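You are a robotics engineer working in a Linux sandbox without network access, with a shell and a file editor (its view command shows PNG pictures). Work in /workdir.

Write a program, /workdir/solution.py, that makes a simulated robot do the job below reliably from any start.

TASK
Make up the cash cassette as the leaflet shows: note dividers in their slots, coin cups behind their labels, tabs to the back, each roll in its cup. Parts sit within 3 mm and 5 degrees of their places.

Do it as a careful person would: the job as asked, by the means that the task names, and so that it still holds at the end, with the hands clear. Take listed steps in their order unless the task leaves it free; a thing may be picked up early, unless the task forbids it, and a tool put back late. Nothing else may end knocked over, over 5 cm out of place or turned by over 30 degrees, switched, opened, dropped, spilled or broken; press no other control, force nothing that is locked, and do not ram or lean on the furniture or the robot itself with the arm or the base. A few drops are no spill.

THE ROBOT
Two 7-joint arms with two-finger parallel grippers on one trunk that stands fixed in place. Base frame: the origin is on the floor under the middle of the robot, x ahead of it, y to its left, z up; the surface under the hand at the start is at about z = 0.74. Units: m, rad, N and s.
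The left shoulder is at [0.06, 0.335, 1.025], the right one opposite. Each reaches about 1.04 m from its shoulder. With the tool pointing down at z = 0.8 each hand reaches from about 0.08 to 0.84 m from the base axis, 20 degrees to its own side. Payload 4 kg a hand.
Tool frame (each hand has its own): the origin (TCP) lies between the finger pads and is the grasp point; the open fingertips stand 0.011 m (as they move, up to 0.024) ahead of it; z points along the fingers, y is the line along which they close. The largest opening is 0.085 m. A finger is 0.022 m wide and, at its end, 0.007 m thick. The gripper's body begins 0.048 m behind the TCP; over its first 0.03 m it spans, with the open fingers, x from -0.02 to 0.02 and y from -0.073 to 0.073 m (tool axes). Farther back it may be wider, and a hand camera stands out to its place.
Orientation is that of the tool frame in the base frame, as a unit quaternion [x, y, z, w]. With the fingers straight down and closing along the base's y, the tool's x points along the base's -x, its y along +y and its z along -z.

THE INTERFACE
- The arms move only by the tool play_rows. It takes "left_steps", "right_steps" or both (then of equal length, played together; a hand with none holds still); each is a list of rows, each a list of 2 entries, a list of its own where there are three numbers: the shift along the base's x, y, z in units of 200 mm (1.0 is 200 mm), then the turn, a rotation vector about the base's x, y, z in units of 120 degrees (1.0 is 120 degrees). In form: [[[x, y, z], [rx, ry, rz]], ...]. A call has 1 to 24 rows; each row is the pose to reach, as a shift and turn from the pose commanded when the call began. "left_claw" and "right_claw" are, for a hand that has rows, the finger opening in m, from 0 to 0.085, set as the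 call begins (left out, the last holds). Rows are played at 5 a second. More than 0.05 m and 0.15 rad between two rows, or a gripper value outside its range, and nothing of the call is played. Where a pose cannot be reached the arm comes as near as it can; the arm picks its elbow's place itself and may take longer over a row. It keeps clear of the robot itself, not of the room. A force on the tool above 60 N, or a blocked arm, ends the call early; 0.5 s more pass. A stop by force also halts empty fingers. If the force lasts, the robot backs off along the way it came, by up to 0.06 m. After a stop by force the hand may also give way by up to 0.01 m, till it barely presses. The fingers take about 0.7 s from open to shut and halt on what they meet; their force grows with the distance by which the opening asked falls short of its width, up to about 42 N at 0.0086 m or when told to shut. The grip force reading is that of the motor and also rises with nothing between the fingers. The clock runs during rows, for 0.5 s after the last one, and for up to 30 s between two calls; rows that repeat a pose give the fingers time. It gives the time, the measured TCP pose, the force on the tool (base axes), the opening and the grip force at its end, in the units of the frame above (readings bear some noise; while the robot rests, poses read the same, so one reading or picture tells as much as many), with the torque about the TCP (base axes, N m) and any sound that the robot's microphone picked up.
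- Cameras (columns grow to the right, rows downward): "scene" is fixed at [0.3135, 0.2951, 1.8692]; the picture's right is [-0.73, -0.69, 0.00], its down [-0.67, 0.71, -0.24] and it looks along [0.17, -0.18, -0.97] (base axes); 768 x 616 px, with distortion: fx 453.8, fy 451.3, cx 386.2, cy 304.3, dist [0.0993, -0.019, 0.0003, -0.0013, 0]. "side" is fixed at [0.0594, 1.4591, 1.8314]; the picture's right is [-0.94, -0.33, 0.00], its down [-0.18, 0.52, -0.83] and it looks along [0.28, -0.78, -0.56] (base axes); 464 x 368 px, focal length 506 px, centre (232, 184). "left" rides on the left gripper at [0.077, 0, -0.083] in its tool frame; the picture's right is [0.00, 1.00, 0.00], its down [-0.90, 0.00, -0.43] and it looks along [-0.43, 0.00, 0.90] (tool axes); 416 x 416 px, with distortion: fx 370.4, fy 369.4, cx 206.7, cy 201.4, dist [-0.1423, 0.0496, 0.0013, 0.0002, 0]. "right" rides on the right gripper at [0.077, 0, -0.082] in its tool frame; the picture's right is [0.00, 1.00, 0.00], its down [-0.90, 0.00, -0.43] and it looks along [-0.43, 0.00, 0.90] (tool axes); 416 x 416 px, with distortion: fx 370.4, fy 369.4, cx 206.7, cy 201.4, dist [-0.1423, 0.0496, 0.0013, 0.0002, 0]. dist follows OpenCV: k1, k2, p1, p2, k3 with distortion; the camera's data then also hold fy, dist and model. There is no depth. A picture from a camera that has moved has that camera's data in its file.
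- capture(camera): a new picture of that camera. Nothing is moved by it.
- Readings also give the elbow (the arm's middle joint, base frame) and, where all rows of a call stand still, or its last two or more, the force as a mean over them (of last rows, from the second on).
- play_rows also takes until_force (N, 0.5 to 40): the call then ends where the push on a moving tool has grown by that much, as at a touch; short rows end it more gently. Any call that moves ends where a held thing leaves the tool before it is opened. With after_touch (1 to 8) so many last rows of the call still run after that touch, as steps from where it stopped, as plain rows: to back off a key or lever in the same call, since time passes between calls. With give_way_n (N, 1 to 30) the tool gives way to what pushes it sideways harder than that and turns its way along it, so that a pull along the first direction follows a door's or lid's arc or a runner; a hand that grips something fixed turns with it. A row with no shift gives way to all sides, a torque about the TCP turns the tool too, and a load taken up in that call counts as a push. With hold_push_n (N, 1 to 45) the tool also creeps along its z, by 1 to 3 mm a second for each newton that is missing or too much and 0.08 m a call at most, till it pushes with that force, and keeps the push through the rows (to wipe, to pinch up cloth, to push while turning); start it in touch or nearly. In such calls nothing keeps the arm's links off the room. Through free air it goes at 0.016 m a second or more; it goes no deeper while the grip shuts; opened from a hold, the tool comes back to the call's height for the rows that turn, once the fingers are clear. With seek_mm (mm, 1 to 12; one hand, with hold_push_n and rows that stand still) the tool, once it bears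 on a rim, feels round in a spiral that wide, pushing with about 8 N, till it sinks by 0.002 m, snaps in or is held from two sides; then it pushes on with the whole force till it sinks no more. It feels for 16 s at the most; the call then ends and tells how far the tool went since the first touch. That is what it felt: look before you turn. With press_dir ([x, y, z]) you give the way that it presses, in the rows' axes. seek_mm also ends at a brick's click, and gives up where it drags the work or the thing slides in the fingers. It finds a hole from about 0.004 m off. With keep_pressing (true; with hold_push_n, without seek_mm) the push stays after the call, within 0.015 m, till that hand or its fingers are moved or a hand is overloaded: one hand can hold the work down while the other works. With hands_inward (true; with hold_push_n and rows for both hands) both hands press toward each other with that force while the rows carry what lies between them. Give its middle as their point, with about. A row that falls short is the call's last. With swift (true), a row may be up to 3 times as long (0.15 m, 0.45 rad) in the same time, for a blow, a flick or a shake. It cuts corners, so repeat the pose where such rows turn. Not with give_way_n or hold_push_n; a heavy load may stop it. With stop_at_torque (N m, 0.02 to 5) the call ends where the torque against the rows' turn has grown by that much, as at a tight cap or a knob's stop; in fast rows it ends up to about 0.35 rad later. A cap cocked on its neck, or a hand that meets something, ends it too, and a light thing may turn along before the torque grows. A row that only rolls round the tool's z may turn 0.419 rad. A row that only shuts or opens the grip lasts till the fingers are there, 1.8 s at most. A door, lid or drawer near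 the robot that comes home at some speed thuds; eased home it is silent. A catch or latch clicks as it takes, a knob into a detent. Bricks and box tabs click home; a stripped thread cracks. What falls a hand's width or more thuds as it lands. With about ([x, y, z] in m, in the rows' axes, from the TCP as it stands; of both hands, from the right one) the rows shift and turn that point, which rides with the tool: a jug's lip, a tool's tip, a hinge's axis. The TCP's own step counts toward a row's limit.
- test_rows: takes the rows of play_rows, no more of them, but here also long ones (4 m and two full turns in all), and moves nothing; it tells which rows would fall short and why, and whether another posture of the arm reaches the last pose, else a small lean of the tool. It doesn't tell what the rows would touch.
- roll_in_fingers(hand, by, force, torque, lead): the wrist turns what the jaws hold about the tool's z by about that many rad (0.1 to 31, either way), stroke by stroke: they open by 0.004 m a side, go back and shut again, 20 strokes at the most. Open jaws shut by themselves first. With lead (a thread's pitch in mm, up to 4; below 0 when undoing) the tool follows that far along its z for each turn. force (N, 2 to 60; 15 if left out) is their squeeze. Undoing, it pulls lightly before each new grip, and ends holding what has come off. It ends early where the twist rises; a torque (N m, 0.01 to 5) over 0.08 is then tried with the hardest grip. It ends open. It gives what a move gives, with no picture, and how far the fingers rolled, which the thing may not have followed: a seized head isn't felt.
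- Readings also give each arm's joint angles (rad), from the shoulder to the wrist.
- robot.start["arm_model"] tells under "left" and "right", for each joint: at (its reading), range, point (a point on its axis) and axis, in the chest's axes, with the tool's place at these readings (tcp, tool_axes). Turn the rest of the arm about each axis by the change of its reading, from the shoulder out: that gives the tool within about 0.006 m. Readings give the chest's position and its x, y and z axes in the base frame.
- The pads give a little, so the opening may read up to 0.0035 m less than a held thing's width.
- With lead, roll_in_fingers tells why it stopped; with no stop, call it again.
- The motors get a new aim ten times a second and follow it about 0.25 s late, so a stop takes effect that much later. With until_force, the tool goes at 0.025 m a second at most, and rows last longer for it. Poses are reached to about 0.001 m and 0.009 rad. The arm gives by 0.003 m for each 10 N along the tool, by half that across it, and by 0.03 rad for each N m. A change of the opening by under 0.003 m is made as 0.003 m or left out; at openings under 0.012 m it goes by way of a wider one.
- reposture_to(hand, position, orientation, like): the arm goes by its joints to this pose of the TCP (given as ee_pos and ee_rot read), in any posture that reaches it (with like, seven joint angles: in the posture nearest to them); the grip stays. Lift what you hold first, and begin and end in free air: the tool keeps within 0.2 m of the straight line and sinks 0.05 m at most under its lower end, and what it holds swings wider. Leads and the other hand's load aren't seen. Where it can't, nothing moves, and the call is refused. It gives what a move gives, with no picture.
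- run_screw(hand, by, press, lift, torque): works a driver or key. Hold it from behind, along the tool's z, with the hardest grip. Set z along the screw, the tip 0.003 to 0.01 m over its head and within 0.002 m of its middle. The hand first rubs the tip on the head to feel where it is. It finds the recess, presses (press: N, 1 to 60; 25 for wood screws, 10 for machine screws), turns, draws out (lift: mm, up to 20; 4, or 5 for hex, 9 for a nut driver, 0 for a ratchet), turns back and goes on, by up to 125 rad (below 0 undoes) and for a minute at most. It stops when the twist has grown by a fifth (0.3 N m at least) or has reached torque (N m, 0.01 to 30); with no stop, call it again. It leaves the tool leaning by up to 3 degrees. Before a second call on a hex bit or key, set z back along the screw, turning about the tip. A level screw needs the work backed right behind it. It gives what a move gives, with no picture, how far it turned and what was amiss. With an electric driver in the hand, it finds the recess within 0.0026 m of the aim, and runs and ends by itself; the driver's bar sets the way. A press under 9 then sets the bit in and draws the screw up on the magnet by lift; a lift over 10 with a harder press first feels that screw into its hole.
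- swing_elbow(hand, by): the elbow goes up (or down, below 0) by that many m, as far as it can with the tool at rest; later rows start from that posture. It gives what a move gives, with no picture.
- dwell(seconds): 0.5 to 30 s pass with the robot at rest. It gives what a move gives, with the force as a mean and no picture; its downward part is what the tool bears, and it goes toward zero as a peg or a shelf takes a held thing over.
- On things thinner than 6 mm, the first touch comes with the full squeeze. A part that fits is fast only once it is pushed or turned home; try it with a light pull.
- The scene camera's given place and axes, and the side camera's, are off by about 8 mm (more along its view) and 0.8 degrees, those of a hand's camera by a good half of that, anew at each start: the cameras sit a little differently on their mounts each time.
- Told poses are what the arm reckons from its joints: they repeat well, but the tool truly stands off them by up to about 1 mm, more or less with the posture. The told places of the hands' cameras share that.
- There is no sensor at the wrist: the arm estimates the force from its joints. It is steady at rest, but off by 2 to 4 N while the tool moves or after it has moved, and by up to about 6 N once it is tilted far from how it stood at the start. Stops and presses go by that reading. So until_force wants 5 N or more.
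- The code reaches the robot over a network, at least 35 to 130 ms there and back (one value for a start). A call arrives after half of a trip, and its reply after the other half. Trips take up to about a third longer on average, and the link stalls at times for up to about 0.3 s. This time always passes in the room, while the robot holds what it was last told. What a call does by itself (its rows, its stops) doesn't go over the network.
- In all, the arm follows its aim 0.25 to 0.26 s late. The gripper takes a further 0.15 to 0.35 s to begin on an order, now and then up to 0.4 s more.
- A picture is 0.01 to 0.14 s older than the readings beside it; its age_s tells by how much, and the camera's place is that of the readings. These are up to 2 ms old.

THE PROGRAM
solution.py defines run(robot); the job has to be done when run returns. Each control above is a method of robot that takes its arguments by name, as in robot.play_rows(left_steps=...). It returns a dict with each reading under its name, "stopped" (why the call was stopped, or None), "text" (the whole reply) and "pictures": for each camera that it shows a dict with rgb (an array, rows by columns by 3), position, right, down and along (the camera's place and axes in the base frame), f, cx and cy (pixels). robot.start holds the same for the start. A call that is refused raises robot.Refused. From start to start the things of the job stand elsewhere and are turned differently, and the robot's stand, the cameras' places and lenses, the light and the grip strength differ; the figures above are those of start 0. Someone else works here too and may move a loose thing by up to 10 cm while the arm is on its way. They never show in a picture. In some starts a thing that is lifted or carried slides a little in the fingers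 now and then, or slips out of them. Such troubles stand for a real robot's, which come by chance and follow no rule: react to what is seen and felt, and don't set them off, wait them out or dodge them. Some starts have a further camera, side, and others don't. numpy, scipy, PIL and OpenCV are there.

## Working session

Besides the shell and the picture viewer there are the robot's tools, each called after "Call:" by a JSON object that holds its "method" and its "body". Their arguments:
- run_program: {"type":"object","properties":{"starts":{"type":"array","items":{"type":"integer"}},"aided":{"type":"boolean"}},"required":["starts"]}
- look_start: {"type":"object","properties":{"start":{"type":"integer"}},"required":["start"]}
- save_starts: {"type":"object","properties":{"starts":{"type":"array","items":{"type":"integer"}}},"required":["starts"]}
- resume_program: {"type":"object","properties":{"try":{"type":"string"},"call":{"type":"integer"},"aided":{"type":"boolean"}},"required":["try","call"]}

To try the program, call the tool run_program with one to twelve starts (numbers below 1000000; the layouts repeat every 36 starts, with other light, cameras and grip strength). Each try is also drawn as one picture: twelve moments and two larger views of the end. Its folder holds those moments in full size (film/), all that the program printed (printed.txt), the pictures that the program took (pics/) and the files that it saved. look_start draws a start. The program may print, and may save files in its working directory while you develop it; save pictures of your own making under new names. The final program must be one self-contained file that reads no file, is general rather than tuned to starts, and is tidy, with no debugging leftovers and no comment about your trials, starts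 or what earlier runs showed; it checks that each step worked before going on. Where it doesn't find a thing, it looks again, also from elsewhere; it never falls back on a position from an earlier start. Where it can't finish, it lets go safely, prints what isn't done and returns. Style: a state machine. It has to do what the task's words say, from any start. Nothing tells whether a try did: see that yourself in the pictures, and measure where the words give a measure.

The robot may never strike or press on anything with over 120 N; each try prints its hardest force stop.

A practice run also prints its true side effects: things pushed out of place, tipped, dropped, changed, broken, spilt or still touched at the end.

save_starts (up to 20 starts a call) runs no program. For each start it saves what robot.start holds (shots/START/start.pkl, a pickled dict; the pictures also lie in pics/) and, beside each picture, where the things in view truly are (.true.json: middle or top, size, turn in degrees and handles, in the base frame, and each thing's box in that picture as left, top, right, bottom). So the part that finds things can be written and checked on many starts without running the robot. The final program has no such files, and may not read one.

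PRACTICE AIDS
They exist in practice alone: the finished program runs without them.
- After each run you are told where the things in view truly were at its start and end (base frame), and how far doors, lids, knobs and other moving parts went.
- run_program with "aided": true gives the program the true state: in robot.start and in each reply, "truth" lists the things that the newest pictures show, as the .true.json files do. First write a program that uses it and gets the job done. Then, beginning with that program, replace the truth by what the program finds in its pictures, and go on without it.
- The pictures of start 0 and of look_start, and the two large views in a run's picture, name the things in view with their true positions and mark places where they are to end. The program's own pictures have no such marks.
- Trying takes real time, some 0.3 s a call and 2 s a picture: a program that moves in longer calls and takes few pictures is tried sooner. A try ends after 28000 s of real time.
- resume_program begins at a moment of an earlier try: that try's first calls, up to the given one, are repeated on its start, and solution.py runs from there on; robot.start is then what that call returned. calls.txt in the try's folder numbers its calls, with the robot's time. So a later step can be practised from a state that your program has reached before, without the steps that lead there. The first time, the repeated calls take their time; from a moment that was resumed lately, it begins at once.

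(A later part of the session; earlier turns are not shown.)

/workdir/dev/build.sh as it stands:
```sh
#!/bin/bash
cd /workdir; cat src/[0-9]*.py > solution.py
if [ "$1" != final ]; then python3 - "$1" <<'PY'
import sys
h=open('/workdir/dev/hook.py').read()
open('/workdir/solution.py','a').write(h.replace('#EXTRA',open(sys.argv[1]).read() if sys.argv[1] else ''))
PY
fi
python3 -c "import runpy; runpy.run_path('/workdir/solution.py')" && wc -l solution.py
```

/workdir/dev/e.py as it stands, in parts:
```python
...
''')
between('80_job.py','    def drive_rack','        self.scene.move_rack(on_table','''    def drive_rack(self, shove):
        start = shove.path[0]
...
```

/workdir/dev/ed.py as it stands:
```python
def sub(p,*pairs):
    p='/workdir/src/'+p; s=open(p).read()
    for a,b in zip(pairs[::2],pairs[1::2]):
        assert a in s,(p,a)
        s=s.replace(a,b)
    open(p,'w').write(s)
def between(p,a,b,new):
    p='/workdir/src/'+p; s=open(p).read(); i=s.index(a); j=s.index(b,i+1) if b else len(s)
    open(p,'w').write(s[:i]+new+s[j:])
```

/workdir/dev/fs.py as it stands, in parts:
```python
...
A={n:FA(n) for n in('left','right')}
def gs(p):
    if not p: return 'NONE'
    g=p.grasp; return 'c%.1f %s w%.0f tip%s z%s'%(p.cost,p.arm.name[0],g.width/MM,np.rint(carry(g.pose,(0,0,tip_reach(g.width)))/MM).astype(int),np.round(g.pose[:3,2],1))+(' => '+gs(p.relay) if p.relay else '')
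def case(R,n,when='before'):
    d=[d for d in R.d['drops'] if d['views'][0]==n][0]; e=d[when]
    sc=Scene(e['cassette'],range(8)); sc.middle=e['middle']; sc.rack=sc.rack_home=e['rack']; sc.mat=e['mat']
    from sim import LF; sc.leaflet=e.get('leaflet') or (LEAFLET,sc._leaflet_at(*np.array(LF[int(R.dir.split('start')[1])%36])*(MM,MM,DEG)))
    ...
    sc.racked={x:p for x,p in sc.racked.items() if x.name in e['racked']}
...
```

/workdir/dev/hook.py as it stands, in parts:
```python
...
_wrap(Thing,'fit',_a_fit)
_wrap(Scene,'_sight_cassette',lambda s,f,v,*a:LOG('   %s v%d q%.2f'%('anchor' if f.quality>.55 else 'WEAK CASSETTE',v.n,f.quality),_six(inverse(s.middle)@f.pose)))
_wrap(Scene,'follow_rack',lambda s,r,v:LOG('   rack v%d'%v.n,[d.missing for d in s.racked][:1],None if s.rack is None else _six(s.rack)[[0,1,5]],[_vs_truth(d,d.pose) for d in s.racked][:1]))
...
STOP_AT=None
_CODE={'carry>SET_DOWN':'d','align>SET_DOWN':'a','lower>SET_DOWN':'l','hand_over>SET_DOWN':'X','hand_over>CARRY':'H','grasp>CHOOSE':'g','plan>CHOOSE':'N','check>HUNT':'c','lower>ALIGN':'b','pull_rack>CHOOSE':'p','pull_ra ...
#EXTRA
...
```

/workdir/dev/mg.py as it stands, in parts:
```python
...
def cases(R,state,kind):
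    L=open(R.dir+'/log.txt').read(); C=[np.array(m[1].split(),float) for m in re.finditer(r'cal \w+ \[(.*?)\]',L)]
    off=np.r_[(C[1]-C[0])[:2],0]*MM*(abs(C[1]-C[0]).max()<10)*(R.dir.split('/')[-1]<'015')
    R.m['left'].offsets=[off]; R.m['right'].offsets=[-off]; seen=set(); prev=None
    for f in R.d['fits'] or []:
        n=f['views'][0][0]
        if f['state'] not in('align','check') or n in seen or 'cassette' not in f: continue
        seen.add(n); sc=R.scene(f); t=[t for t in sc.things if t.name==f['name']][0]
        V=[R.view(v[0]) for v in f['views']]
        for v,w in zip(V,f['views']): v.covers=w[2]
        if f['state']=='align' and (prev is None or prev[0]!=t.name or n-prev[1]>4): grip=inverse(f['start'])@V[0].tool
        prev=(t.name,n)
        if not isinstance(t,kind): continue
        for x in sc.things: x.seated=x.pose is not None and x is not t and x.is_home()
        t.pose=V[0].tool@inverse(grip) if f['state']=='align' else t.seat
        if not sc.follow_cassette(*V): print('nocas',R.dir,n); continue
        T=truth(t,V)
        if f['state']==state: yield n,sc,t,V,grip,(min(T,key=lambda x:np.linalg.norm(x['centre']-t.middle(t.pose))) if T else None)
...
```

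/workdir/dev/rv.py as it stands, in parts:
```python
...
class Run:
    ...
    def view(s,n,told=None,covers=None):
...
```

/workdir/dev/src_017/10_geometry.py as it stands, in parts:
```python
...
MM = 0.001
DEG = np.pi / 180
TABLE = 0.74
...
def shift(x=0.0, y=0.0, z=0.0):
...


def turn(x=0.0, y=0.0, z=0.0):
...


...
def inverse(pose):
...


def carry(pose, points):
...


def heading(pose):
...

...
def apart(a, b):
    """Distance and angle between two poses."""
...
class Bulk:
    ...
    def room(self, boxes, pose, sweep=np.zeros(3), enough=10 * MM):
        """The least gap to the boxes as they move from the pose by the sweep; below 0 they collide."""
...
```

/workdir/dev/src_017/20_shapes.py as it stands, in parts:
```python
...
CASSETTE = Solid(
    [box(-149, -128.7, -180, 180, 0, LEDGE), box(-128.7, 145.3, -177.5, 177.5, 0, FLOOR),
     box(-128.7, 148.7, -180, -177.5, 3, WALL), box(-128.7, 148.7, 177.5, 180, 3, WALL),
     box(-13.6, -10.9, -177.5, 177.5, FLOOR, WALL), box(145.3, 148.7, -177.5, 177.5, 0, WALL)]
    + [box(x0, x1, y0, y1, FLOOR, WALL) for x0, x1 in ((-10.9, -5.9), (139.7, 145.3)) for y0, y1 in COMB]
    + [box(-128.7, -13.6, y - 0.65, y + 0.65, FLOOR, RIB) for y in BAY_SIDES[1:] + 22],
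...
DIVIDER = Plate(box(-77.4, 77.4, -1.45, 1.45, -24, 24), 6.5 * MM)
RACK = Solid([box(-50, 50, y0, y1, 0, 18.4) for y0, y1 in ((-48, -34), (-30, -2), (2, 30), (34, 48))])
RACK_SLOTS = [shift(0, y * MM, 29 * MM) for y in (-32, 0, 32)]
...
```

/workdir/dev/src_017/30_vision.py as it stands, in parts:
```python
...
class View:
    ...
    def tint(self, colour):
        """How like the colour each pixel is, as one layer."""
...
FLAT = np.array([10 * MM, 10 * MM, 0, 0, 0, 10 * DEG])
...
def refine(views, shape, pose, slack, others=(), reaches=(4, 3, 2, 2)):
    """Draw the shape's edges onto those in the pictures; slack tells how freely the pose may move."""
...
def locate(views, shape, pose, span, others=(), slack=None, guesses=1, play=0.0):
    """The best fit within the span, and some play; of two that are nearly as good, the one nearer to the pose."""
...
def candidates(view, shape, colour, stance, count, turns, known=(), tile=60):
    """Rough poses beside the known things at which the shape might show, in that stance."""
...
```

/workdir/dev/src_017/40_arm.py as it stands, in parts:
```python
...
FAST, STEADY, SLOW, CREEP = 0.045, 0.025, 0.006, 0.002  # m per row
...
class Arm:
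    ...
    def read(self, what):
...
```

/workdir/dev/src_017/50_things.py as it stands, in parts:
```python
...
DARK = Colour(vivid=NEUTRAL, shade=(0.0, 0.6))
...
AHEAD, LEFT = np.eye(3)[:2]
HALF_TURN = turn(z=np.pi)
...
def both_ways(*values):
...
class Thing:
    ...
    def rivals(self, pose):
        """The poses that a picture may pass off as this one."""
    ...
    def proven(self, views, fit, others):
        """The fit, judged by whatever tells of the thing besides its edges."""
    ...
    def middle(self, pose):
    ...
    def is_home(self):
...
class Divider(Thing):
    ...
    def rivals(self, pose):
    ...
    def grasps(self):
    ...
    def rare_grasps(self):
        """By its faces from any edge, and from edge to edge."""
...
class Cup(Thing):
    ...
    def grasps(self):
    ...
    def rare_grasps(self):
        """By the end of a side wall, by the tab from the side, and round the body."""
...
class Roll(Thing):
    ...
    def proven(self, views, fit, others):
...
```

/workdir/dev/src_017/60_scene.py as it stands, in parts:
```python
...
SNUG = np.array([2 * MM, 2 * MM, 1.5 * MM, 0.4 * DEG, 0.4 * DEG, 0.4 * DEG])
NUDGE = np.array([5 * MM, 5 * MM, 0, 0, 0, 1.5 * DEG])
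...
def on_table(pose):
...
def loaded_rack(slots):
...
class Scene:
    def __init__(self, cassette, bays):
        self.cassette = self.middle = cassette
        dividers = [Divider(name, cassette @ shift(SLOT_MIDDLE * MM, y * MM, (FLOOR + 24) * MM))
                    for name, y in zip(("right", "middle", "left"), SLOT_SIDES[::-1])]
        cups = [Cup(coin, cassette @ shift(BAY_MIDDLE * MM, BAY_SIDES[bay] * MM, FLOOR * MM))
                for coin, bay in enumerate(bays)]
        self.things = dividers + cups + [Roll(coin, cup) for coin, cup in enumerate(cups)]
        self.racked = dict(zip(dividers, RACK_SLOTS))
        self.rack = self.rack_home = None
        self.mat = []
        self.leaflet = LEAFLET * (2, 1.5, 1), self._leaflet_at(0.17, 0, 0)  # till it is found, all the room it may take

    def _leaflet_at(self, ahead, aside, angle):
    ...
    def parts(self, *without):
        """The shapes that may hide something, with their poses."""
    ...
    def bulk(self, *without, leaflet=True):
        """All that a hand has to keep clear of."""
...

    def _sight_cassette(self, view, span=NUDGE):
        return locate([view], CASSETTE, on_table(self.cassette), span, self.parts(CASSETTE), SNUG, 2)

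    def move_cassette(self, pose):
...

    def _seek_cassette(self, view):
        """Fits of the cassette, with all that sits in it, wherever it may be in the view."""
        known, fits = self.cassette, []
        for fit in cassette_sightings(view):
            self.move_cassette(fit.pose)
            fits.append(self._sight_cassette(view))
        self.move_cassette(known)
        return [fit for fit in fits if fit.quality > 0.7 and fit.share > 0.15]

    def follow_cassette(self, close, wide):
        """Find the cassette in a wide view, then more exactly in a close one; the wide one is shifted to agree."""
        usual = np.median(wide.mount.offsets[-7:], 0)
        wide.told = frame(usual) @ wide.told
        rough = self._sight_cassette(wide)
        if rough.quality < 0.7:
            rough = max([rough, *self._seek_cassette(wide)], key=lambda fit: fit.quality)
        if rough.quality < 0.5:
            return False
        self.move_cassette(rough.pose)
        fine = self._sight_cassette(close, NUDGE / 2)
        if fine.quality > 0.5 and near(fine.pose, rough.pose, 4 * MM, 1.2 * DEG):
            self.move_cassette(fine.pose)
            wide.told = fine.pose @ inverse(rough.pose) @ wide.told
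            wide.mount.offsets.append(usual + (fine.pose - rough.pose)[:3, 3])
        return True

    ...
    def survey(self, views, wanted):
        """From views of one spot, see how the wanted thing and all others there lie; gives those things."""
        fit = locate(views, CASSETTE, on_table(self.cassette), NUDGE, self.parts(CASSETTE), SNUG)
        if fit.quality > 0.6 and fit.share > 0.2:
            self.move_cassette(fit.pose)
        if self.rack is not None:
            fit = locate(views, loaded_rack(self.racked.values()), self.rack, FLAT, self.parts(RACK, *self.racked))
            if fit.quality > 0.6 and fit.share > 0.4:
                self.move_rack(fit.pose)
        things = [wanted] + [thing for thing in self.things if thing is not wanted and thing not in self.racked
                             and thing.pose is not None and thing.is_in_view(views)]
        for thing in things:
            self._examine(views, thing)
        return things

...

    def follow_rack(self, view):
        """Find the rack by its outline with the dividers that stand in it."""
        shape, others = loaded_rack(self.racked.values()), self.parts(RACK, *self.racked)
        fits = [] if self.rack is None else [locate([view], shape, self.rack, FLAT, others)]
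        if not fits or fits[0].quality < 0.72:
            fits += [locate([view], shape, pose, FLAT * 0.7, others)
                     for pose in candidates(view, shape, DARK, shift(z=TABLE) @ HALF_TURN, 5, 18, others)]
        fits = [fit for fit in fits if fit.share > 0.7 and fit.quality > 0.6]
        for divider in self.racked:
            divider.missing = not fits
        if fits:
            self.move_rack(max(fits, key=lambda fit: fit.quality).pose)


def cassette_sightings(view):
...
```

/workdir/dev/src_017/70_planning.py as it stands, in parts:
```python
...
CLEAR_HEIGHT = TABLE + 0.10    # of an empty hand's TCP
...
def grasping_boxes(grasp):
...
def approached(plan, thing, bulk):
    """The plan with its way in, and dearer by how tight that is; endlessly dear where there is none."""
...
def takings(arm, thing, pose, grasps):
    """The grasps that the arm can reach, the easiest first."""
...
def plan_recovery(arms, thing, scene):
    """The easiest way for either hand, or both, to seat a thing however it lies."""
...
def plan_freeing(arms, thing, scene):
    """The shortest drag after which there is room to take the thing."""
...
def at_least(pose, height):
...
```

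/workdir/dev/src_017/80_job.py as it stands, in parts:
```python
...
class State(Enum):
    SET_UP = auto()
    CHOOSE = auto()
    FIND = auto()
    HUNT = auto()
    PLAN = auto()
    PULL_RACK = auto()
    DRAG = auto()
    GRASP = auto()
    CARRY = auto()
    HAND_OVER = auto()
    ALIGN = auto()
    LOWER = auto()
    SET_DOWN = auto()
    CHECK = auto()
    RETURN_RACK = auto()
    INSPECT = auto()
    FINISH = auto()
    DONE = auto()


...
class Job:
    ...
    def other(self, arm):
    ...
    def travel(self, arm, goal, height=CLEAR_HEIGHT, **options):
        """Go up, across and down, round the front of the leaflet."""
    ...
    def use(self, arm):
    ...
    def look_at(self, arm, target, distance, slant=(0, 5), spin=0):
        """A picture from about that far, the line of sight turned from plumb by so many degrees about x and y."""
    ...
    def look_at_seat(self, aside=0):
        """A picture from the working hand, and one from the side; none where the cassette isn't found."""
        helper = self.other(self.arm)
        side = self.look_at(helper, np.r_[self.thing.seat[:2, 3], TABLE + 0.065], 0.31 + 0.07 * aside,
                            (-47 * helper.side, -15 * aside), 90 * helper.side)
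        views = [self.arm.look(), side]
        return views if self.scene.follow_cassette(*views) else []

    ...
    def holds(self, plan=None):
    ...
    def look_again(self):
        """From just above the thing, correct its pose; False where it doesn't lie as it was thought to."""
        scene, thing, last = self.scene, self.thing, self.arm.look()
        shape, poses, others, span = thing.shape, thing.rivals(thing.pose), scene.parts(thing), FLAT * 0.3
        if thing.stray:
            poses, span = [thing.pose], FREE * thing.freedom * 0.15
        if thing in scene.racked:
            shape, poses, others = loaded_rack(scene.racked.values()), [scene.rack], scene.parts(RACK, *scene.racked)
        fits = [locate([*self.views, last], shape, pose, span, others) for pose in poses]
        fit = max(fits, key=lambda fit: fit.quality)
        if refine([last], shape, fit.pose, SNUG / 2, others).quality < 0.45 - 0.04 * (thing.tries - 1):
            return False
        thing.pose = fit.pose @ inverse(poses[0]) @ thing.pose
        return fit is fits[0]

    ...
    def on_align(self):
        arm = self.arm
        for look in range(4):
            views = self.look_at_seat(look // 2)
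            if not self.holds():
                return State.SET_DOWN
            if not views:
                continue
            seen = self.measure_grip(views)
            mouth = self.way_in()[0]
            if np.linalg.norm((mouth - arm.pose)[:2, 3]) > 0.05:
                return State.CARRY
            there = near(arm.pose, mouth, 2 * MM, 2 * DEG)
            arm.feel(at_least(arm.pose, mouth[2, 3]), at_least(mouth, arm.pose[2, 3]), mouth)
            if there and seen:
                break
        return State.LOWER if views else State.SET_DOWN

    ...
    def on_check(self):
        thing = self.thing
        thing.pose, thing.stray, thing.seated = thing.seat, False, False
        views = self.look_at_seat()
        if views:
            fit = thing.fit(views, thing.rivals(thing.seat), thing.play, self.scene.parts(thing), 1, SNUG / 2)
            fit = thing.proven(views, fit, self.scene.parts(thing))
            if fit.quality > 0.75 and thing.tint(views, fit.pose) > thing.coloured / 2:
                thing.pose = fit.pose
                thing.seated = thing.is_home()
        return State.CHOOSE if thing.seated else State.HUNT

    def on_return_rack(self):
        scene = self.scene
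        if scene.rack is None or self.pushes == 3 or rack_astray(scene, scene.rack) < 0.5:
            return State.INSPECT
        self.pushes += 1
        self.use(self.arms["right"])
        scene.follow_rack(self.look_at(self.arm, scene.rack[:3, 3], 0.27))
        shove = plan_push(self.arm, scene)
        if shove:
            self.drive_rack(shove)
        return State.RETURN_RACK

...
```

View /workdir/view/a.png

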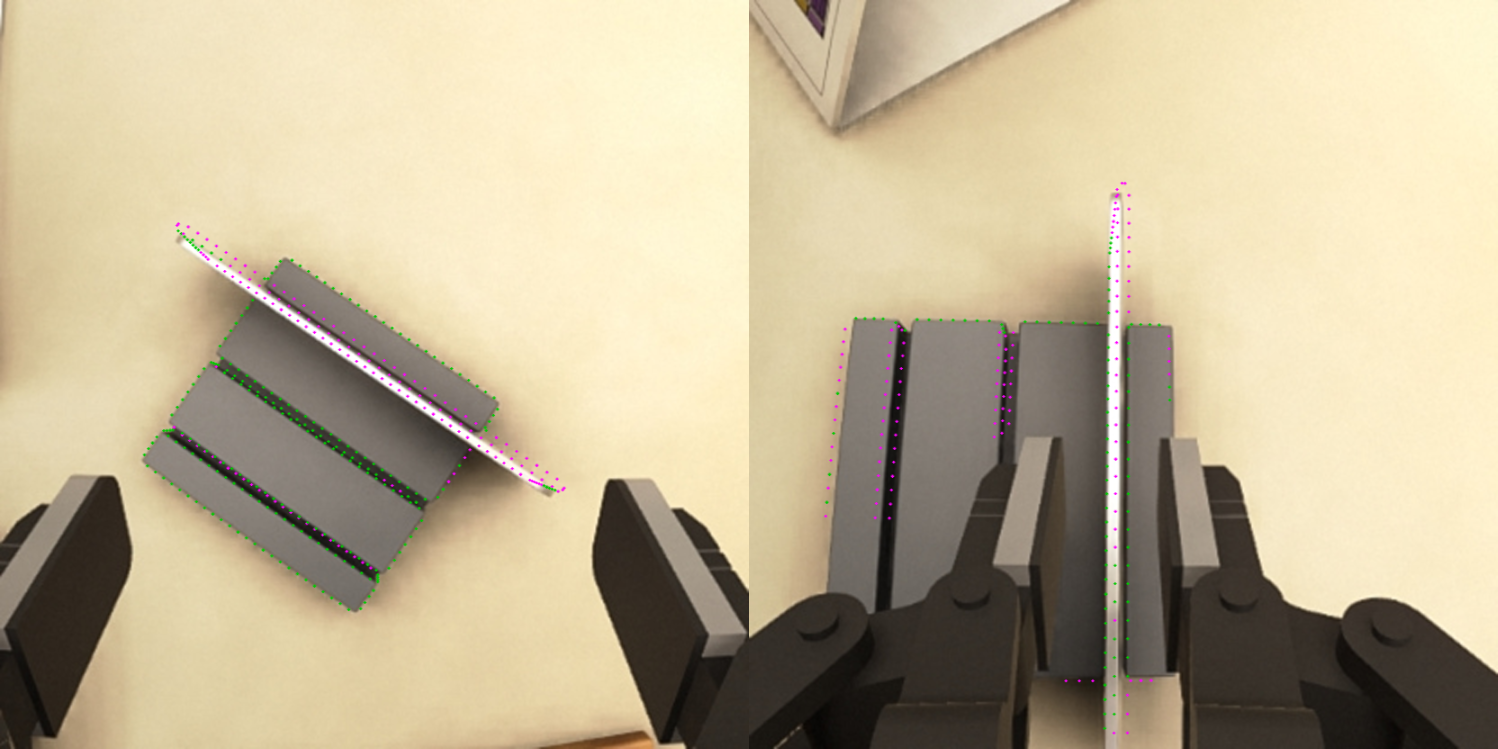

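```bash
cd /workdir/dev; cat > t.py <<'E'
from fs import *
import re
for run in sorted(glob.glob('../runs/01[67]_*')):
    R=Run(run.split('/')[-1]); gone=set(); cur=None; out=[]; out2=[]; last=None
    for l in open(run+'/log.txt'):
        m=re.match(r'(RIGHT|MIDDLE|LEFT) NOTE',l)
        if m: cur=['RIGHT','MIDDLE','LEFT'].index(m[1])
        if 'carry>' in l and cur is not None: gone.add(cur)
        m=re.match(r'\s+rack v(\d+) \[\w*\] \[(.*?)\]',l)
        slots=[s for i,s in enumerate(RACK_SLOTS) if i not in gone]
        if m:
            x,y,a=map(float,m[2].split()); p=shift(x*MM,y*MM,TABLE)@turn(z=a*DEG); v=R.view(int(m[1])); last=v,p
            f=locate([v],loaded_rack(slots),p,FLAT); r=locate([v],RACK,p,FLAT,[(DIVIDER,p@s) for s in slots])
            out.append('%.0f/%.0f:s%.0f:d%.0f'%(f.quality*100,r.quality*100,r.share*100,apart(f.pose,r.pose)[0]/MM))
        if 'plan>GRASP' in l and cur not in gone and last:
            v,p=last; w=R.view(v.n+1); oth=[(DIVIDER,p@s) for s in slots]
            f=locate([v,w],loaded_rack(slots),p,FLAT*.3); r=locate([v,w],RACK,p,FLAT*.3,oth)
            out2.append('%.0f/%.0f:d%.1f'%(100*refine([w],loaded_rack(slots),f.pose,SNUG/2).quality,100*refine([w],RACK,r.pose,SNUG/2,oth).quality,apart(f.pose,r.pose)[0]/MM))
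    print(run[8:],*out,'|',*out2)
E
OMP_NUM_THREADS=1 python3 t.py
```

```text
016_start45 91/94:s28:d0 81/99:s26:d0 78/97:s50:d0 76/97:s44:d0 76/96:s45:d0 86/90:s75:d0 99/99:s99:d0 97/97:s100:d0 | 76/81:d0.4 69/88:d0.1 90/90:d0.3
016_start53 83/98:s27:d0 85/90:s24:d0 83/90:s53:d0 80/82:s75:d0 66/95:s75:d0 77/100:s74:d0 | 90/94:d0.2 91/87:d0.1 54/88:d0.1
016_start58 92/95:s32:d0 87/86:s54:d0 70/91:s29:d0 65/95:s26:d0 71/93:s57:d0 62/91:s74:d0 84/84:s98:d0 81/81:s100:d0 | 83/93:d0.1 71/79:d0.3 56/97:d0.1
016_start59 83/91:s27:d0 83/100:s26:d0 73/99:s28:d0 60/88:s33:d0 78/99:s47:d0 70/89:s72:d0 99/99:s98:d0 99/99:s98:d0 | 76/100:d0.1 73/89:d0.1 54/83:d0.0
017_start102 82/85:s51:d1 80/99:s26:d0 64/82:s30:d0 72/84:s31:d0 64/94:s53:d0 84/100:s74:d0 88/88:s98:d0 90/90:s100:d0 | 77/97:d0.2 77/84:d0.1 61/88:d0.1
017_start103 95/94:s27:d0 91/91:s33:d0 85/90:s58:d0 91/100:s75:d0 61/88:s76:d0 78/98:s75:d0 | 90/76:d0.3 93/94:d0.1 56/98:d0.1
017_start105 96/98:s28:d0 86/98:s27:d0 82/100:s47:d0 85/89:s74:d0 | 82/80:d0.1 76/81:d0.5 86/91:d0.3
017_start106 93/99:s27:d0 88/100:s26:d0 86/99:s47:d0 88/83:s80:d0 | 83/83:d0.2 75/84:d0.1 92/90:d0.3
017_start107 85/86:s27:d0 72/92:s26:d0 80/88:s58:d0 78/79:s75:d0 62/89:s74:d0 76/98:s74:d0 | 80/95:d0.4 88/75:d0.3 66/96:d0.0
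017_start73 86/76:s30:d0 94/100:s26:d0 72/94:s35:d0 78/98:s30:d0 67/85:s54:d0 90/89:s75:d0 88/88:s98:d0 92/92:s100:d0 | 66/100:d0.3 77/88:d0.1 89/95:d0.1
017_start81 94/95:s28:d0 85/100:s26:d0 78/100:s58:d1 63/83:s54:d0 63/83:s54:d0 76/99:s74:d0 93/93:s98:d0 92/92:s99:d0 | 85/66:d0.2 71/76:d0.0 70/95:d0.1
017_start91 91/92:s26:d0 87/99:s26:d0 83/86:s56:d0 90/100:s74:d0 | 84/83:d0.2 75/74:d0.1 85/89:d0.0
017_start94 92/96:s33:d0 88/75:s25:d0 60/49:s60:d0 84/99:s24:d1 74/69:s48:d1 74/90:s31:d0 68/86:s58:d0 60/86:s74:d0 61/87:s74:d0 60/85:s74:d0 91/94:s52:d0 63/84:s72:d0 61/89:s74:d0 91/91:s98:d0 92/92:s100:d0 | 76/87:d0.2 74/81:d0.4 43/90:d0.1 40/87:d0.2 45/89:d0.1
017_start95 61/43:s30:d5 80/86:s50:d1 75/100:s28:d0 66/94:s31:d0 67/99:s48:d0 66/85:s73:d0 93/93:s99:d0 95/95:s100:d0 | 58/82:d0.2 70/80:d0.1 78/92:d0.0
017_start96 85/97:s27:d0 78/88:s25:d0 82/97:s51:d0 88/97:s76:d0 | 84/100:d0.2 78/85:d0.0 92/88:d0.4
017_start99 93/96:s26:d0 82/99:s26:d0 81/96:s58:d0 89/100:s77:d0 | 90/82:d0.4 87/81:d0.3 89/83:d0.3
```

```bash
cd /workdir/dev; python3 - <<'E'
from ed import *
sub('60_scene.py',
'''        self.mat = []
''','''        self.mat = []
        self.plain = 0.5  # the share of the cassette's edges that has to agree with a picture
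''',
'''        if rough.quality < 0.7:
            rough = max([rough, *self._seek_cassette(wide)], key=lambda fit: fit.quality)
        if rough.quality < 0.5:
''','''        if rough.quality < self.plain:
''',
'''            fit = locate(views, loaded_rack(self.racked.values()), self.rack, FLAT, self.parts(RACK, *self.racked))
''','''            fit = self._sight_rack(views, self.rack)
''',
'''    def _sight_cassette(self, view, span=NUDGE):
        return locate([view], CASSETTE,''','''    def _sight_cassette(self, views, span=NUDGE):
        return locate(views, CASSETTE,''',
'self._sight_cassette(wide)','self._sight_cassette([wide])',
'self._sight_cassette(close, NUDGE / 2)','self._sight_cassette([close], NUDGE / 2)',
'fit = locate(views, CASSETTE, on_table(self.cassette), NUDGE, self.parts(CASSETTE), SNUG)','fit = self._sight_cassette(views)')
between('60_scene.py','    def _seek_cassette','    def follow_cassette','''    def seek_cassette(self, views):
        """Find it, with all that sits in it, wherever it is in views of the whole; True where it has been moved."""
        known, fits = self.cassette, []
        for pose in [known, *(fit.pose for view in views for fit in cassette_sightings(view))]:
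            self.move_cassette(pose)
            fits.append(self._sight_cassette(views))
        best = max(fits, key=lambda fit: fit.quality * (fit.share > 0.15))
        moved = best.quality > max(fits[0].quality + 0.15, 0.55)
        self.move_cassette(best.pose if moved else known)
        return moved

''')
between('60_scene.py','    def follow_rack','        fits = [fit for fit in fits if fit.share > 0.7','''    def _sight_rack(self, views, pose):
        """The rack with its dividers; as those may lean or glare, its own edges count for half."""
        others, slots = self.parts(RACK, *self.racked), self.racked.values()
        fit = locate(views, loaded_rack(slots), pose, FLAT, others)
        bare = refine(views, RACK, fit.pose, SNUG / 2, others + [(DIVIDER, fit.pose @ slot) for slot in slots])
        return replace(fit, quality=(fit.quality + bare.quality) / 2)

    def follow_rack(self, view):
        """Find the rack where it was, or else anywhere in the view."""
        fits = [] if self.rack is None else [self._sight_rack([view], self.rack)]
        if not fits or fits[0].quality < 0.72:
            fits += [self._sight_rack([view], pose) for pose in candidates(
                view, loaded_rack(self.racked.values()), DARK, shift(z=TABLE) @ HALF_TURN, 5, 18,
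                self.parts(RACK, *self.racked))]
''')
sub('80_job.py',
'''            shape, poses, others = loaded_rack(scene.racked.values()), [scene.rack], scene.parts(RACK, *scene.racked)
''','''            shape, poses, others = RACK, [scene.rack], scene.parts(RACK)
''',
'''    CHECK = auto()
''','''    CHECK = auto()
    SEEK_CASSETTE = auto()
''',
'return State.LOWER if views else State.SET_DOWN','return State.LOWER if views else State.SEEK_CASSETTE',
"none where the cassette isn't found","none where the cassette isn't in its place")
between('80_job.py','''        views = self.look_at_seat()
        if views:''','    def on_return_rack','''        views = self.look_at_seat() or self.look_at_seat(1)
        if not views:
            return State.SEEK_CASSETTE
        fit = thing.fit(views, thing.rivals(thing.seat), thing.play, self.scene.parts(thing), 1, SNUG / 2)
        fit = thing.proven(views, fit, self.scene.parts(thing))
        if fit.quality > 0.75 and thing.tint(views, fit.pose) > thing.coloured / 2:
            thing.pose = fit.pose
            thing.seated = thing.is_home()
        return State.CHOOSE if thing.seated else State.HUNT

    def on_seek_cassette(self):
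        """With the working hand aside, look at the whole cassette; if it hasn't moved, it only showed badly."""
        scene, arm = self.scene, self.arm
        aside = shift(y=scene.cassette[1, 3] + 0.33 * arm.side - arm.pose[1, 3])
        self.travel(arm, aside @ at_least(arm.pose, CLEAR_HEIGHT + 0.05), CLEAR_HEIGHT + 0.05, pace=STEADY)
        if not scene.seek_cassette([self.look_at(self.other(arm), carry(scene.cassette, (0, y, 0.02)), 0.46)
                                    for y in both_ways(0.06)]):
            scene.plain -= 0.1
        self.use(arm)
        self.thing.pose = arm.pose @ inverse(self.grip) if self.holds() else self.thing.seat
        return State.CARRY if self.holds() else State.HUNT

''')
s=open('hook.py').read()
s=s.replace("else 'WEAK CASSETTE',v.n,","else 'WEAK CASSETTE',v[0].n,").replace("'drag>CHECK':'m'","'drag>CHECK':'m','align>SEEK_CASSETTE':'S','check>SEEK_CASSETTE':'s'")
open('hook.py','w').write(s)
E
./build.sh; cat noplan.py drop.py; OMP_NUM_THREADS=1 python3 fs.py 014 4 0.9 2:23:01 9:39:01 25:41:01 25:76:01
```

```text
2281 solution.py
from fs import *
for run in sorted(glob.glob('../runs/'+sys.argv[1])):
    R=Run(run.split('/')[-1]); seen=[]
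    for d in R.d['drops']:
        m,st,se=d['after']['flags'][d['name']]; p=d['after']['poses'][d['name']]
        if m or se or any(near(p,q,.008,.3) for q in seen): continue
        seen.append(p); sc,t,V=case(R,d['views'][0],'after')
        if err(t,V,p)>15: continue
        t0=time.time(); arms=[A['right'],A['left']]; pl=plan_recovery(arms,t,sc)
        if not pl:
            dr=plan_freeing(arms,t,sc); print(run[-7:],d['views'][0],t.name,np.rint(carry(inverse(sc.cassette),t.middle(p))/MM),p[2,:3],'drag',dr and dr.stroke/MM,'%.0fs'%(time.time()-t0))
_rng=None
P_DROP={Divider:.7,Cup:.4,Roll:.3}
_move0=Arm.move
def _move(arm,*goals,**k):
    global _rng
    J=_N['job']
    if not k.get('swift') or J.thing.stray: return _move0(arm,*goals,**k)
    if _rng is None: _rng=np.random.default_rng(int(np.asarray(J.robot.start['pictures']['left']['rgb']).sum()))
    if _rng.random()>P_DROP[type(J.thing)]: return _move0(arm,*goals,**k)
    poses=[]
    for a,b in zip((arm.pose,)+goals,goals):
        if not near(a,b,.1*MM,.001): poses+=arm.leg(a,b,STEADY,.25)+[b]
    poses+=poses[-1:]*3; n=int(_rng.integers(0,len(poses)-3))
    for i in range(0,n,24):
        if not arm._play(poses[i:min(i+24,n)],arm.pose,swift=True): return False
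    arm._play(poses[n:n+3],arm.pose,claw=min(J.plan.grasp.width+.003,.085),swift=True)
    _move0(arm,raised(arm.pose,.05),claw=J.plan.grasp.opening); arm.set_fingers(0); LOG('   DROP')
    return False
Arm.move=_move
```

View /workdir/view/a.png

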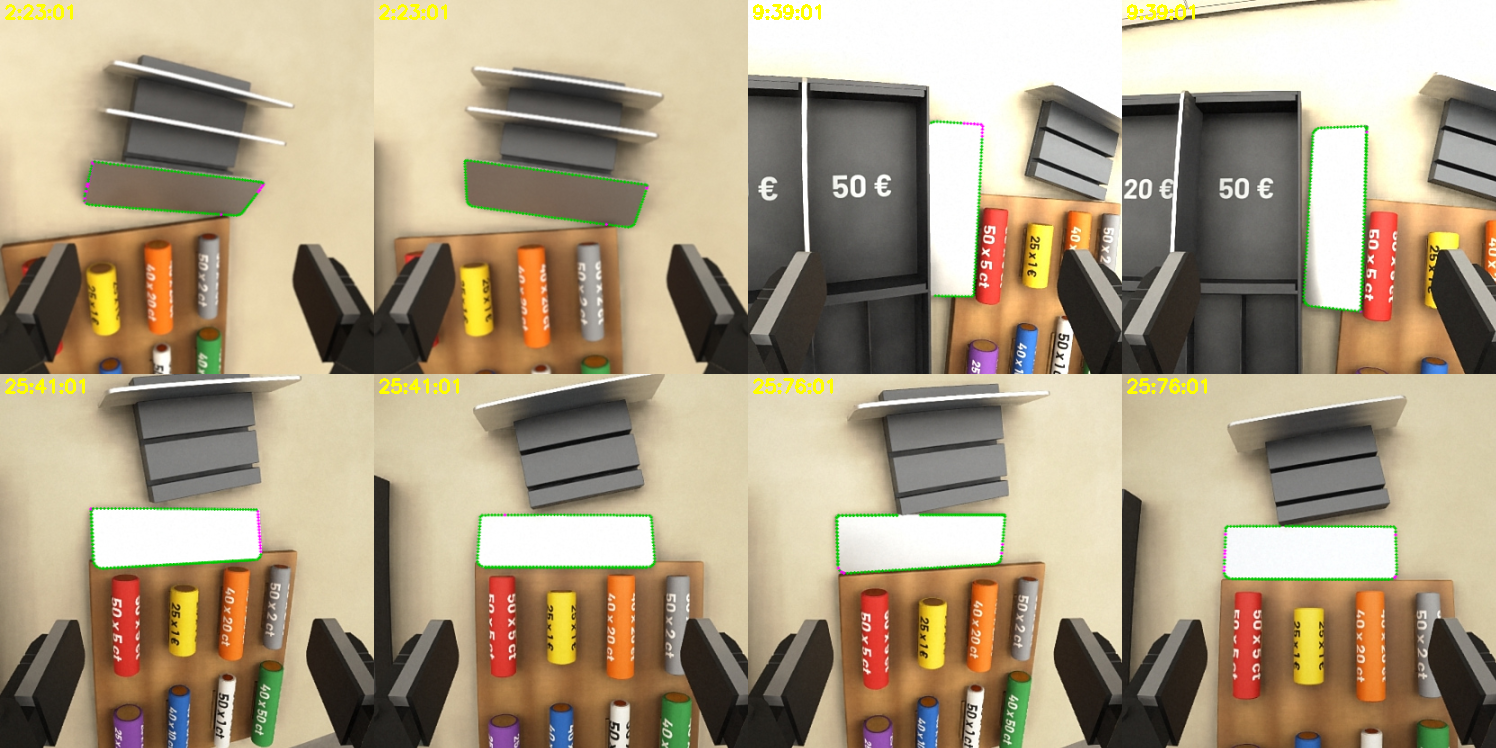

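```bash
cd /workdir/dev; sed -n 75,137p ../src/10_geometry.py; cat > why.py <<'E'
from fs import *
for a in sys.argv[1:]:
    r,s,n=a.split(':'); R=Run(r+'_start'+s); sc,t,V=case(R,int(n),'after'); bulk=sc.bulk(t); G=[*t.grasps(),*t.rare_grasps()]
    print(a,t.name,t.middle(t.pose)/MM,'up',t.pose[2,:3],'hd %.0f'%(heading(t.pose)/DEG),'room %.1f'%(bulk.room(t.shape.boxes,t.pose)/MM))
    for arm in A.values():
        P=takings(arm,t,t.pose,G); Q=[q for q in (approached(p,t,bulk) for p in P) if q.cost<np.inf]
        rooms=sorted([(bulk.room(grasping_boxes(p.grasp),p.tool)/MM,i) for i,p in enumerate(P)])[::-1][:6:2]
        print('  ',arm.name,len(P),len(Q),[gs(q) for q in Q[:2]],['%.1f %s'%(r,gs(P[i])) for r,i in rooms])
    t0=time.time(); arms=[A['right'],A['left']]; print('  plan',gs(plan_recovery(arms,t,sc)),'%.0fs'%(time.time()-t0)); t0=time.time(); d=plan_freeing(arms,t,sc); print('  drag',d and d.stroke/MM,'%.0fs'%(time.time()-t0))
E
OMP_NUM_THREADS=1 python3 why.py 014:2:23 014:9:39 014:25:41 014:25:76; for s in 2 9 25; do echo == $s; W=110 ./lg 014_start$s DROP | grep -E "survey|drag|plan>|feel|pull" | head -14; done
```

```text
    for pose in poses:
        if len(chosen) == count:
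            break
        if not any(near(pose, other, distance, angle) for other in chosen):
            chosen.append(pose)
    return chosen


def box(x0, x1, y0, y1, z0, z1):
    """A box, given in mm, as its low and its high corner in m."""
    return np.sort(np.array([[x0, y0, z0], [x1, y1, z1]]) * MM, axis=0)


def corners(solid):
    return np.array(list(itertools.product(*solid.T)))


def inside(points, boxes, margin=0.0):
    points = np.asarray(points)[:, None]
    return ((points > boxes[:, 0] - margin) & (points < boxes[:, 1] + margin)).all(2).any(1)


def hidden(points, eye, boxes, margin=0.0):
    """Which of the points have one of the boxes between them and the eye."""
    way = eye - points
    way = np.where(np.abs(way) < 1e-9, 1e-9, way)[:, None]
    low = (boxes[:, 0] - margin - points[:, None]) / way
    high = (boxes[:, 1] + margin - points[:, None]) / way
    enter = np.maximum(np.minimum(low, high).max(2), 0)
    leave = np.minimum(np.maximum(low, high).min(2), 1)
    return (enter < leave).any(1)


def raised(pose, height):
    return shift(z=height) @ pose


def lean(pose):
    """The rotation vector by which the pose's z leans from the upright."""
    return unit(np.cross(UP, pose[:3, 2])) * np.arccos(np.clip(pose[2, 2], -1, 1))


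def levelled(pose):
    return frame(pose[:3, 3]) @ turn(*-lean(pose)) @ frame(axes=pose[:3, :3])


class Bulk:
    """Sets of boxes, each set at its pose."""

    def __init__(self, parts):
        self.middles = np.vstack([carry(pose, boxes.mean(1)) for boxes, pose in parts])
        self.halves = np.vstack([np.ptp(boxes, axis=1) / 2 for boxes, _ in parts])
        self.axes = np.vstack([np.tile(pose[:3, :3].T, (len(boxes), 1, 1)) for boxes, pose in parts])

    def room(self, boxes, pose, sweep=np.zeros(3), enough=10 * MM):
        """The least gap to the boxes as they move from the pose by the sweep; below 0 they collide."""
        axes, halves = pose[:3, :3].T, np.ptp(boxes, axis=1) / 2
        between = self.middles[:, None] - carry(pose, boxes.mean(1)) - sweep / 2
        crossed = np.cross(self.axes[:, :, None], axes).reshape(-1, 9, 3)
        normals = np.concatenate([self.axes, np.broadcast_to(axes, self.axes.shape), unit(crossed + 1e-9)], 1)
        reach = (np.abs(normals @ self.axes.transpose(0, 2, 1)) @ self.halves[:, :, None]
                 + np.abs(normals @ axes.T) @ halves.T + np.abs(normals @ sweep)[:, :, None] / 2)
        return min((np.abs(normals @ between.transpose(0, 2, 1)) - reach).max(1).min(), enough)
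014:2:23 right note divider [ 623.17 -402.25  752.77] up [ 0.01 -0.82 -0.58] hd 82 room -2.7
   left 72 0 [] ['-5.0 c6.8 l w48 tip[56 -2  0] z[-0.4  0.9  0.2]', '-5.0 c5.6 l w48 tip[56 -2  0] z[-0.4  0.9  0.2]', '-9.7 c5.7 l w48 tip[-40   2   0] z[ 0.4 -0.9  0.2]']
   right 492 0 [] ['-1.3 c6.0 r w46 tip[-56  -2   1] z[ 0.4 -0.9  0.3]', '-2.5 c5.3 r w46 tip[-56  -4   2] z[ 0.2 -0.9  0.3]', '-3.2 c6.1 r w46 tip[56  4  2] z[0.2 0.9 0.3]']
  plan NONE 1s
  drag None 6s
014:9:39 middle note divider [ 725.82 -109.04  748.22] up [-0.01 -0.96 -0.28] hd -3 room -0.6
   left 222 0 [] ['-7.9 c4.2 l w48 tip[0 4 0] z[-0.2 -1.   0. ]', '-7.9 c3.2 l w48 tip[0 4 0] z[-0.2 -1.   0. ]', '-7.9 c4.1 l w48 tip[0 6 0] z[-0.4 -0.9  0. ]']
   right 280 0 [] ['-7.5 c5.5 r w46 tip[-40  -2   1] z[-0.4 -0.9  0.3]', '-7.5 c5.5 r w46 tip[40  2  1] z[0.4 0.9 0.3]', '-7.8 c5.2 r w46 tip[-40  -4   2] z[-0.2 -0.9  0.3]']
  plan NONE 1s
  drag None 4s
014:25:41 middle note divider [ 718.25 -393.19  745.88] up [ 0.01 -0.96  0.27] hd 90 room -2.9
   left 0 0 [] []
   right 260 0 [] ['-5.8 c4.4 r w48 tip[20  0  0] z[-0.2 -1.  -0.2]', '-5.8 c4.4 r w48 tip[-20   0   0] z[ 0.2  1.  -0.2]', '-6.0 c3.8 r w48 tip[-40  -3   0] z[ 0.  -1.  -0.2]']
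  plan NONE 1s
  drag None 6s
014:25:76 middle note divider [ 725.02 -390.37  740.45] up [ 0.   -1.   -0.03] hd 90 room -2.0
   left 0 0 [] []
   right 444 0 [] ['-7.6 c2.7 r w48 tip[20  4  0] z[ 0.2 -1.   0. ]', '-7.6 c2.5 r w48 tip[20  4  0] z[ 0.2 -1.   0. ]', '-7.7 c3.3 r w48 tip[20  6  0] z[ 0.4 -0.9  0. ]']
  plan NONE 1s
  drag [ 0.07 45.    0.  ] 4s
== 2
 survey v23 right note divider stray [95. -352. 13.] up[0. -0.8 -0.6] q0.89 err[-1.8 0.7 -0.2]
 plan>CHOOSE #60 cpu8.6 
 plan>GRASP #62 r w3 tip[0 0 -4] z[0. 0. -1.] cost0.0
 plan>GRASP #86 r w3 tip[0 0 -4] z[0. 0. -1.] cost0.0
 survey v42 right note divider stray [94. -353. 13.] up[0. -0.8 -0.6] q0.83 err[-1.8 0.5 1.1]
 plan>CHOOSE #114 cpu8.4 
 survey v45 right note divider stray [94. -353. 13.] up[0. -0.8 -0.6] q0.86 err[-1.8 0.5 0.6]
 plan>CHOOSE #120 cpu8.3 
 survey v48 right note divider stray [94. -353. 12.] up[0. -0.8 -0.6] q0.88 err[-1.9 0.5 -0.4]
 plan>CHOOSE #126 cpu8.3 
 survey v51 right note divider stray [94. -353. 13.] up[0. -0.8 -0.6] q0.86 err[-1.8 0.5 0.5]
 plan>CHOOSE #132 cpu8.2 
 survey v54 right note divider stray [94. -353. 12.] up[0. -0.8 -0.6] q0.88 err[-1.9 0.6 -0.1]
 plan>CHOOSE #138 cpu8.3 
== 9
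 survey v23 right note divider stray [65. -108. 36.] up[0. -1. -0.] q0.98 err[-0.7 -0.1 -0.3]
 plan>GRASP #64 cpu4.6 r w48 tip[40 4 0] z[-0.2 -1. 0.] => l w3 tip[-15 0 0] z[0.4 0. -0.9] cost6.7
 plan>GRASP #102 r w3 tip[0 0 2] z[0.5 0. -0.8] cost1.2
 survey v39 middle note divider stray [48. -209. 8.] up[-0. -1. -0.3] q0.90 err[-1.2 -0. 0.2]
 plan>CHOOSE #119 cpu4.9 
 plan>GRASP #121 r w3 tip[0 0 3] z[0.6 0. -0.8] cost2.6
 survey v44 left note divider MISSING
 survey v47 left note divider stray [256. 69. 13.] up[-0. -0.9 -0.3] q0.81 err[187.7 -18.6 -18.2]
 survey v50 left note divider stray [146. 90. 30.] up[-0. -0.1 1.] q0.79 err[78.1 1.6 -1.2]
 plan>CHOOSE #151 cpu2.5 
 survey v53 middle note divider stray [48. -209. 8.] up[-0. -1. -0.3] q0.85 err[-1.2 -0.3 -0.2]
 plan>CHOOSE #157 cpu4.9 
 survey v56 left note divider stray [255. 68. 16.] up[-0. -0.9 -0.4] q0.76 err[186.2 -19.3 -15.2]
 survey v59 left note divider stray [256. 60. 13.] up[0. -1. -0.2] q0.79 err[188. -28.1 -17.9]
== 25
 survey v22 right note divider stray [101. -296. 15.] up[-0. 1. 0.2] q0.95 err[-0.8 -0.3 -1.6]
 plan>GRASP #58 cpu2.6 r w48 tip[56 -4 0] z[-0.2 1. 0.] => l w3 tip[0 0 0] z[0.4 0. -0.9] cost7.1
 plan>GRASP #96 r w3 tip[-15 0 2] z[0.5 0. -0.8] cost3.3
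 survey v38 middle note divider stray [77. -344. 17.] up[-0. -0.7 0.7] q0.95 err[-0.9 0.6 -1.2]
 plan>DRAG #113 cpu11.5 
 drag>CHOOSE #119 stroke[14.5 26.2 0.]
 survey v41 middle note divider stray [90. -344. 6.] up[0. -1. 0.3] q0.97 err[-0.8 0.8 -1.1]
 plan>CHOOSE #125 cpu5.9 
 plan>CHOOSE #127 cpu1.0 
 survey v45 middle note divider stray [90. -344. 6.] up[-0. -1. 0.3] q0.98 err[-0.6 0.7 -1.1]
 plan>CHOOSE #133 cpu6.3 
 plan>CHOOSE #135 
 survey v49 middle note divider stray [90. -344. 7.] up[-0. -1. 0.3] q1.00 err[-0.8 0.6 -0.8]
 plan>CHOOSE #141 cpu6.2 
```

```bash
cd /workdir/dev; for f in ../runs/0*/log.txt; do grep -h -E "survey.*(divider|cup) (stray|MISS)|drag>CH" $f | sed 's/  */ /g; s/\[ /[/g' | grep -B1 -A1 "drag>CH" | cut -c1-100 | sed "s/^/$(basename $(dirname $f)|sed s/_start/:/)/" ; done | head -40; OMP_NUM_THREADS=1 python3 fs.py 014 4 0.8 9:44:01 9:47:01 9:50:012 9:59:1
```

```text
014:17 survey v139 2 euro cup stray [58. 64. 34.] up[-0. 0. 1.] q0.96 err[-0.5 -0.5 -0.3]
014:17 drag>CHOOSE #420 cpu0.0 stroke[-0.1 -10. 0. ]
014:17 survey v142 2 euro cup stray [58. 58. 34.] up[-0. 0. 1.] q0.95 err[-1.4 -0.3 0.1]
014:17 drag>CHOOSE #432 cpu0.0 stroke[0.2 -10. 0. ]
014:17 survey v145 2 euro cup stray [57. 52. 34.] up[-0. 0. 1.] q0.94 err[-1.4 -0.3 -0.2]
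014:18 survey v113 50 ct cup stray [152. 427. 20.] up[0. 1. -0.] q0.84 err[-0.6 -0.4 0.4]
014:18 drag>CHECK #541 cpu0.0 stroke[-2.6 0. 0. ]
014:18 drag>CHECK #707 cpu0.0 stroke[5.5 -0.1 -0. ]
014:24 survey v137 2 euro cup stray [-69. -161. 52.] up[0.3 0.7 0.7] q0.89 err[-0.9 0.8 0.1]
014:24 drag>CHECK #519 cpu0.0 stroke[-5.4 -0. -0. ]
014:24 drag>CHECK #530 cpu0.0 stroke[-3.5 -0. -0. ]
014:24 drag>CHECK #956 cpu0.0 stroke[-4. 0. 0.]
014:24 drag>CHECK #967 cpu0.0 stroke[-3.3 -0. -0. ]
014:24 drag>CHECK #984 cpu0.0 stroke[-3.1 -0. 0. ]
014:25 survey v38 middle note divider stray [77. -344. 17.] up[-0. -0.7 0.7] q0.95 err[-0.9 0.6 -1.2]
014:25 drag>CHOOSE #119 cpu0.0 stroke[14.5 26.2 0. ]
014:25 survey v41 middle note divider stray [90. -344. 6.] up[0. -1. 0.3] q0.97 err[-0.8 0.8 -1.1]
014:25--
014:25 survey v73 middle note divider stray [90. -344. 6.] up[0. -1. 0.3] q0.98 err[-0.9 0.7 -1. ]
014:25 drag>CHOOSE #195 cpu0.0 stroke[0.1 30. 0. ]
014:25 survey v76 middle note divider stray [97. -341. 1.] up[0. -1. -0.] q0.98 err[-1. -0.4 -1.6]
014:25 drag>CHOOSE #208 cpu0.0 stroke[0.1 45. 0. ]
014:27 survey v132 2 euro cup stray [-43. -55. 81.] up[0.3 0.1 0.9] q0.97 err[-0.2 0.1 -0.2]
014:27 drag>CHECK #657 cpu0.0 stroke[-3.7 -0. 0. ]
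014:27 drag>CHECK #668 cpu0.0 stroke[-3. 0. 0.]
014:29 survey v59 2 euro cup stray [62. 223. 27.] up[-0. 0. 1.] q0.87 err[-0.4 1. -0. ]
014:29 drag>CHOOSE #189 cpu0.0 stroke[5.4 8.4 0. ]
014:29 survey v62 1 ct cup stray [72. 267. 21.] up[-0. 1. -0.] q0.79 err[-0.2 0.8 0.2]
014:29--
014:29 survey v149 2 euro cup stray [62. 223. 27.] up[-0. 0. 1.] q0.97 err[-0.5 0.9 -0.6]
014:29 drag>CHECK #530 cpu0.0 stroke[-3.5 -0. -0. ]
017:106 drag>CHECK #479 cpu0.0 stroke[3.4 -0.1 -0. ]
017:107 drag>CHECK #476 cpu0.0 stroke[3.3 0. -0. ]
017:107 drag>CHECK #487 cpu0.0 stroke[2.3 0. -0. ]
```

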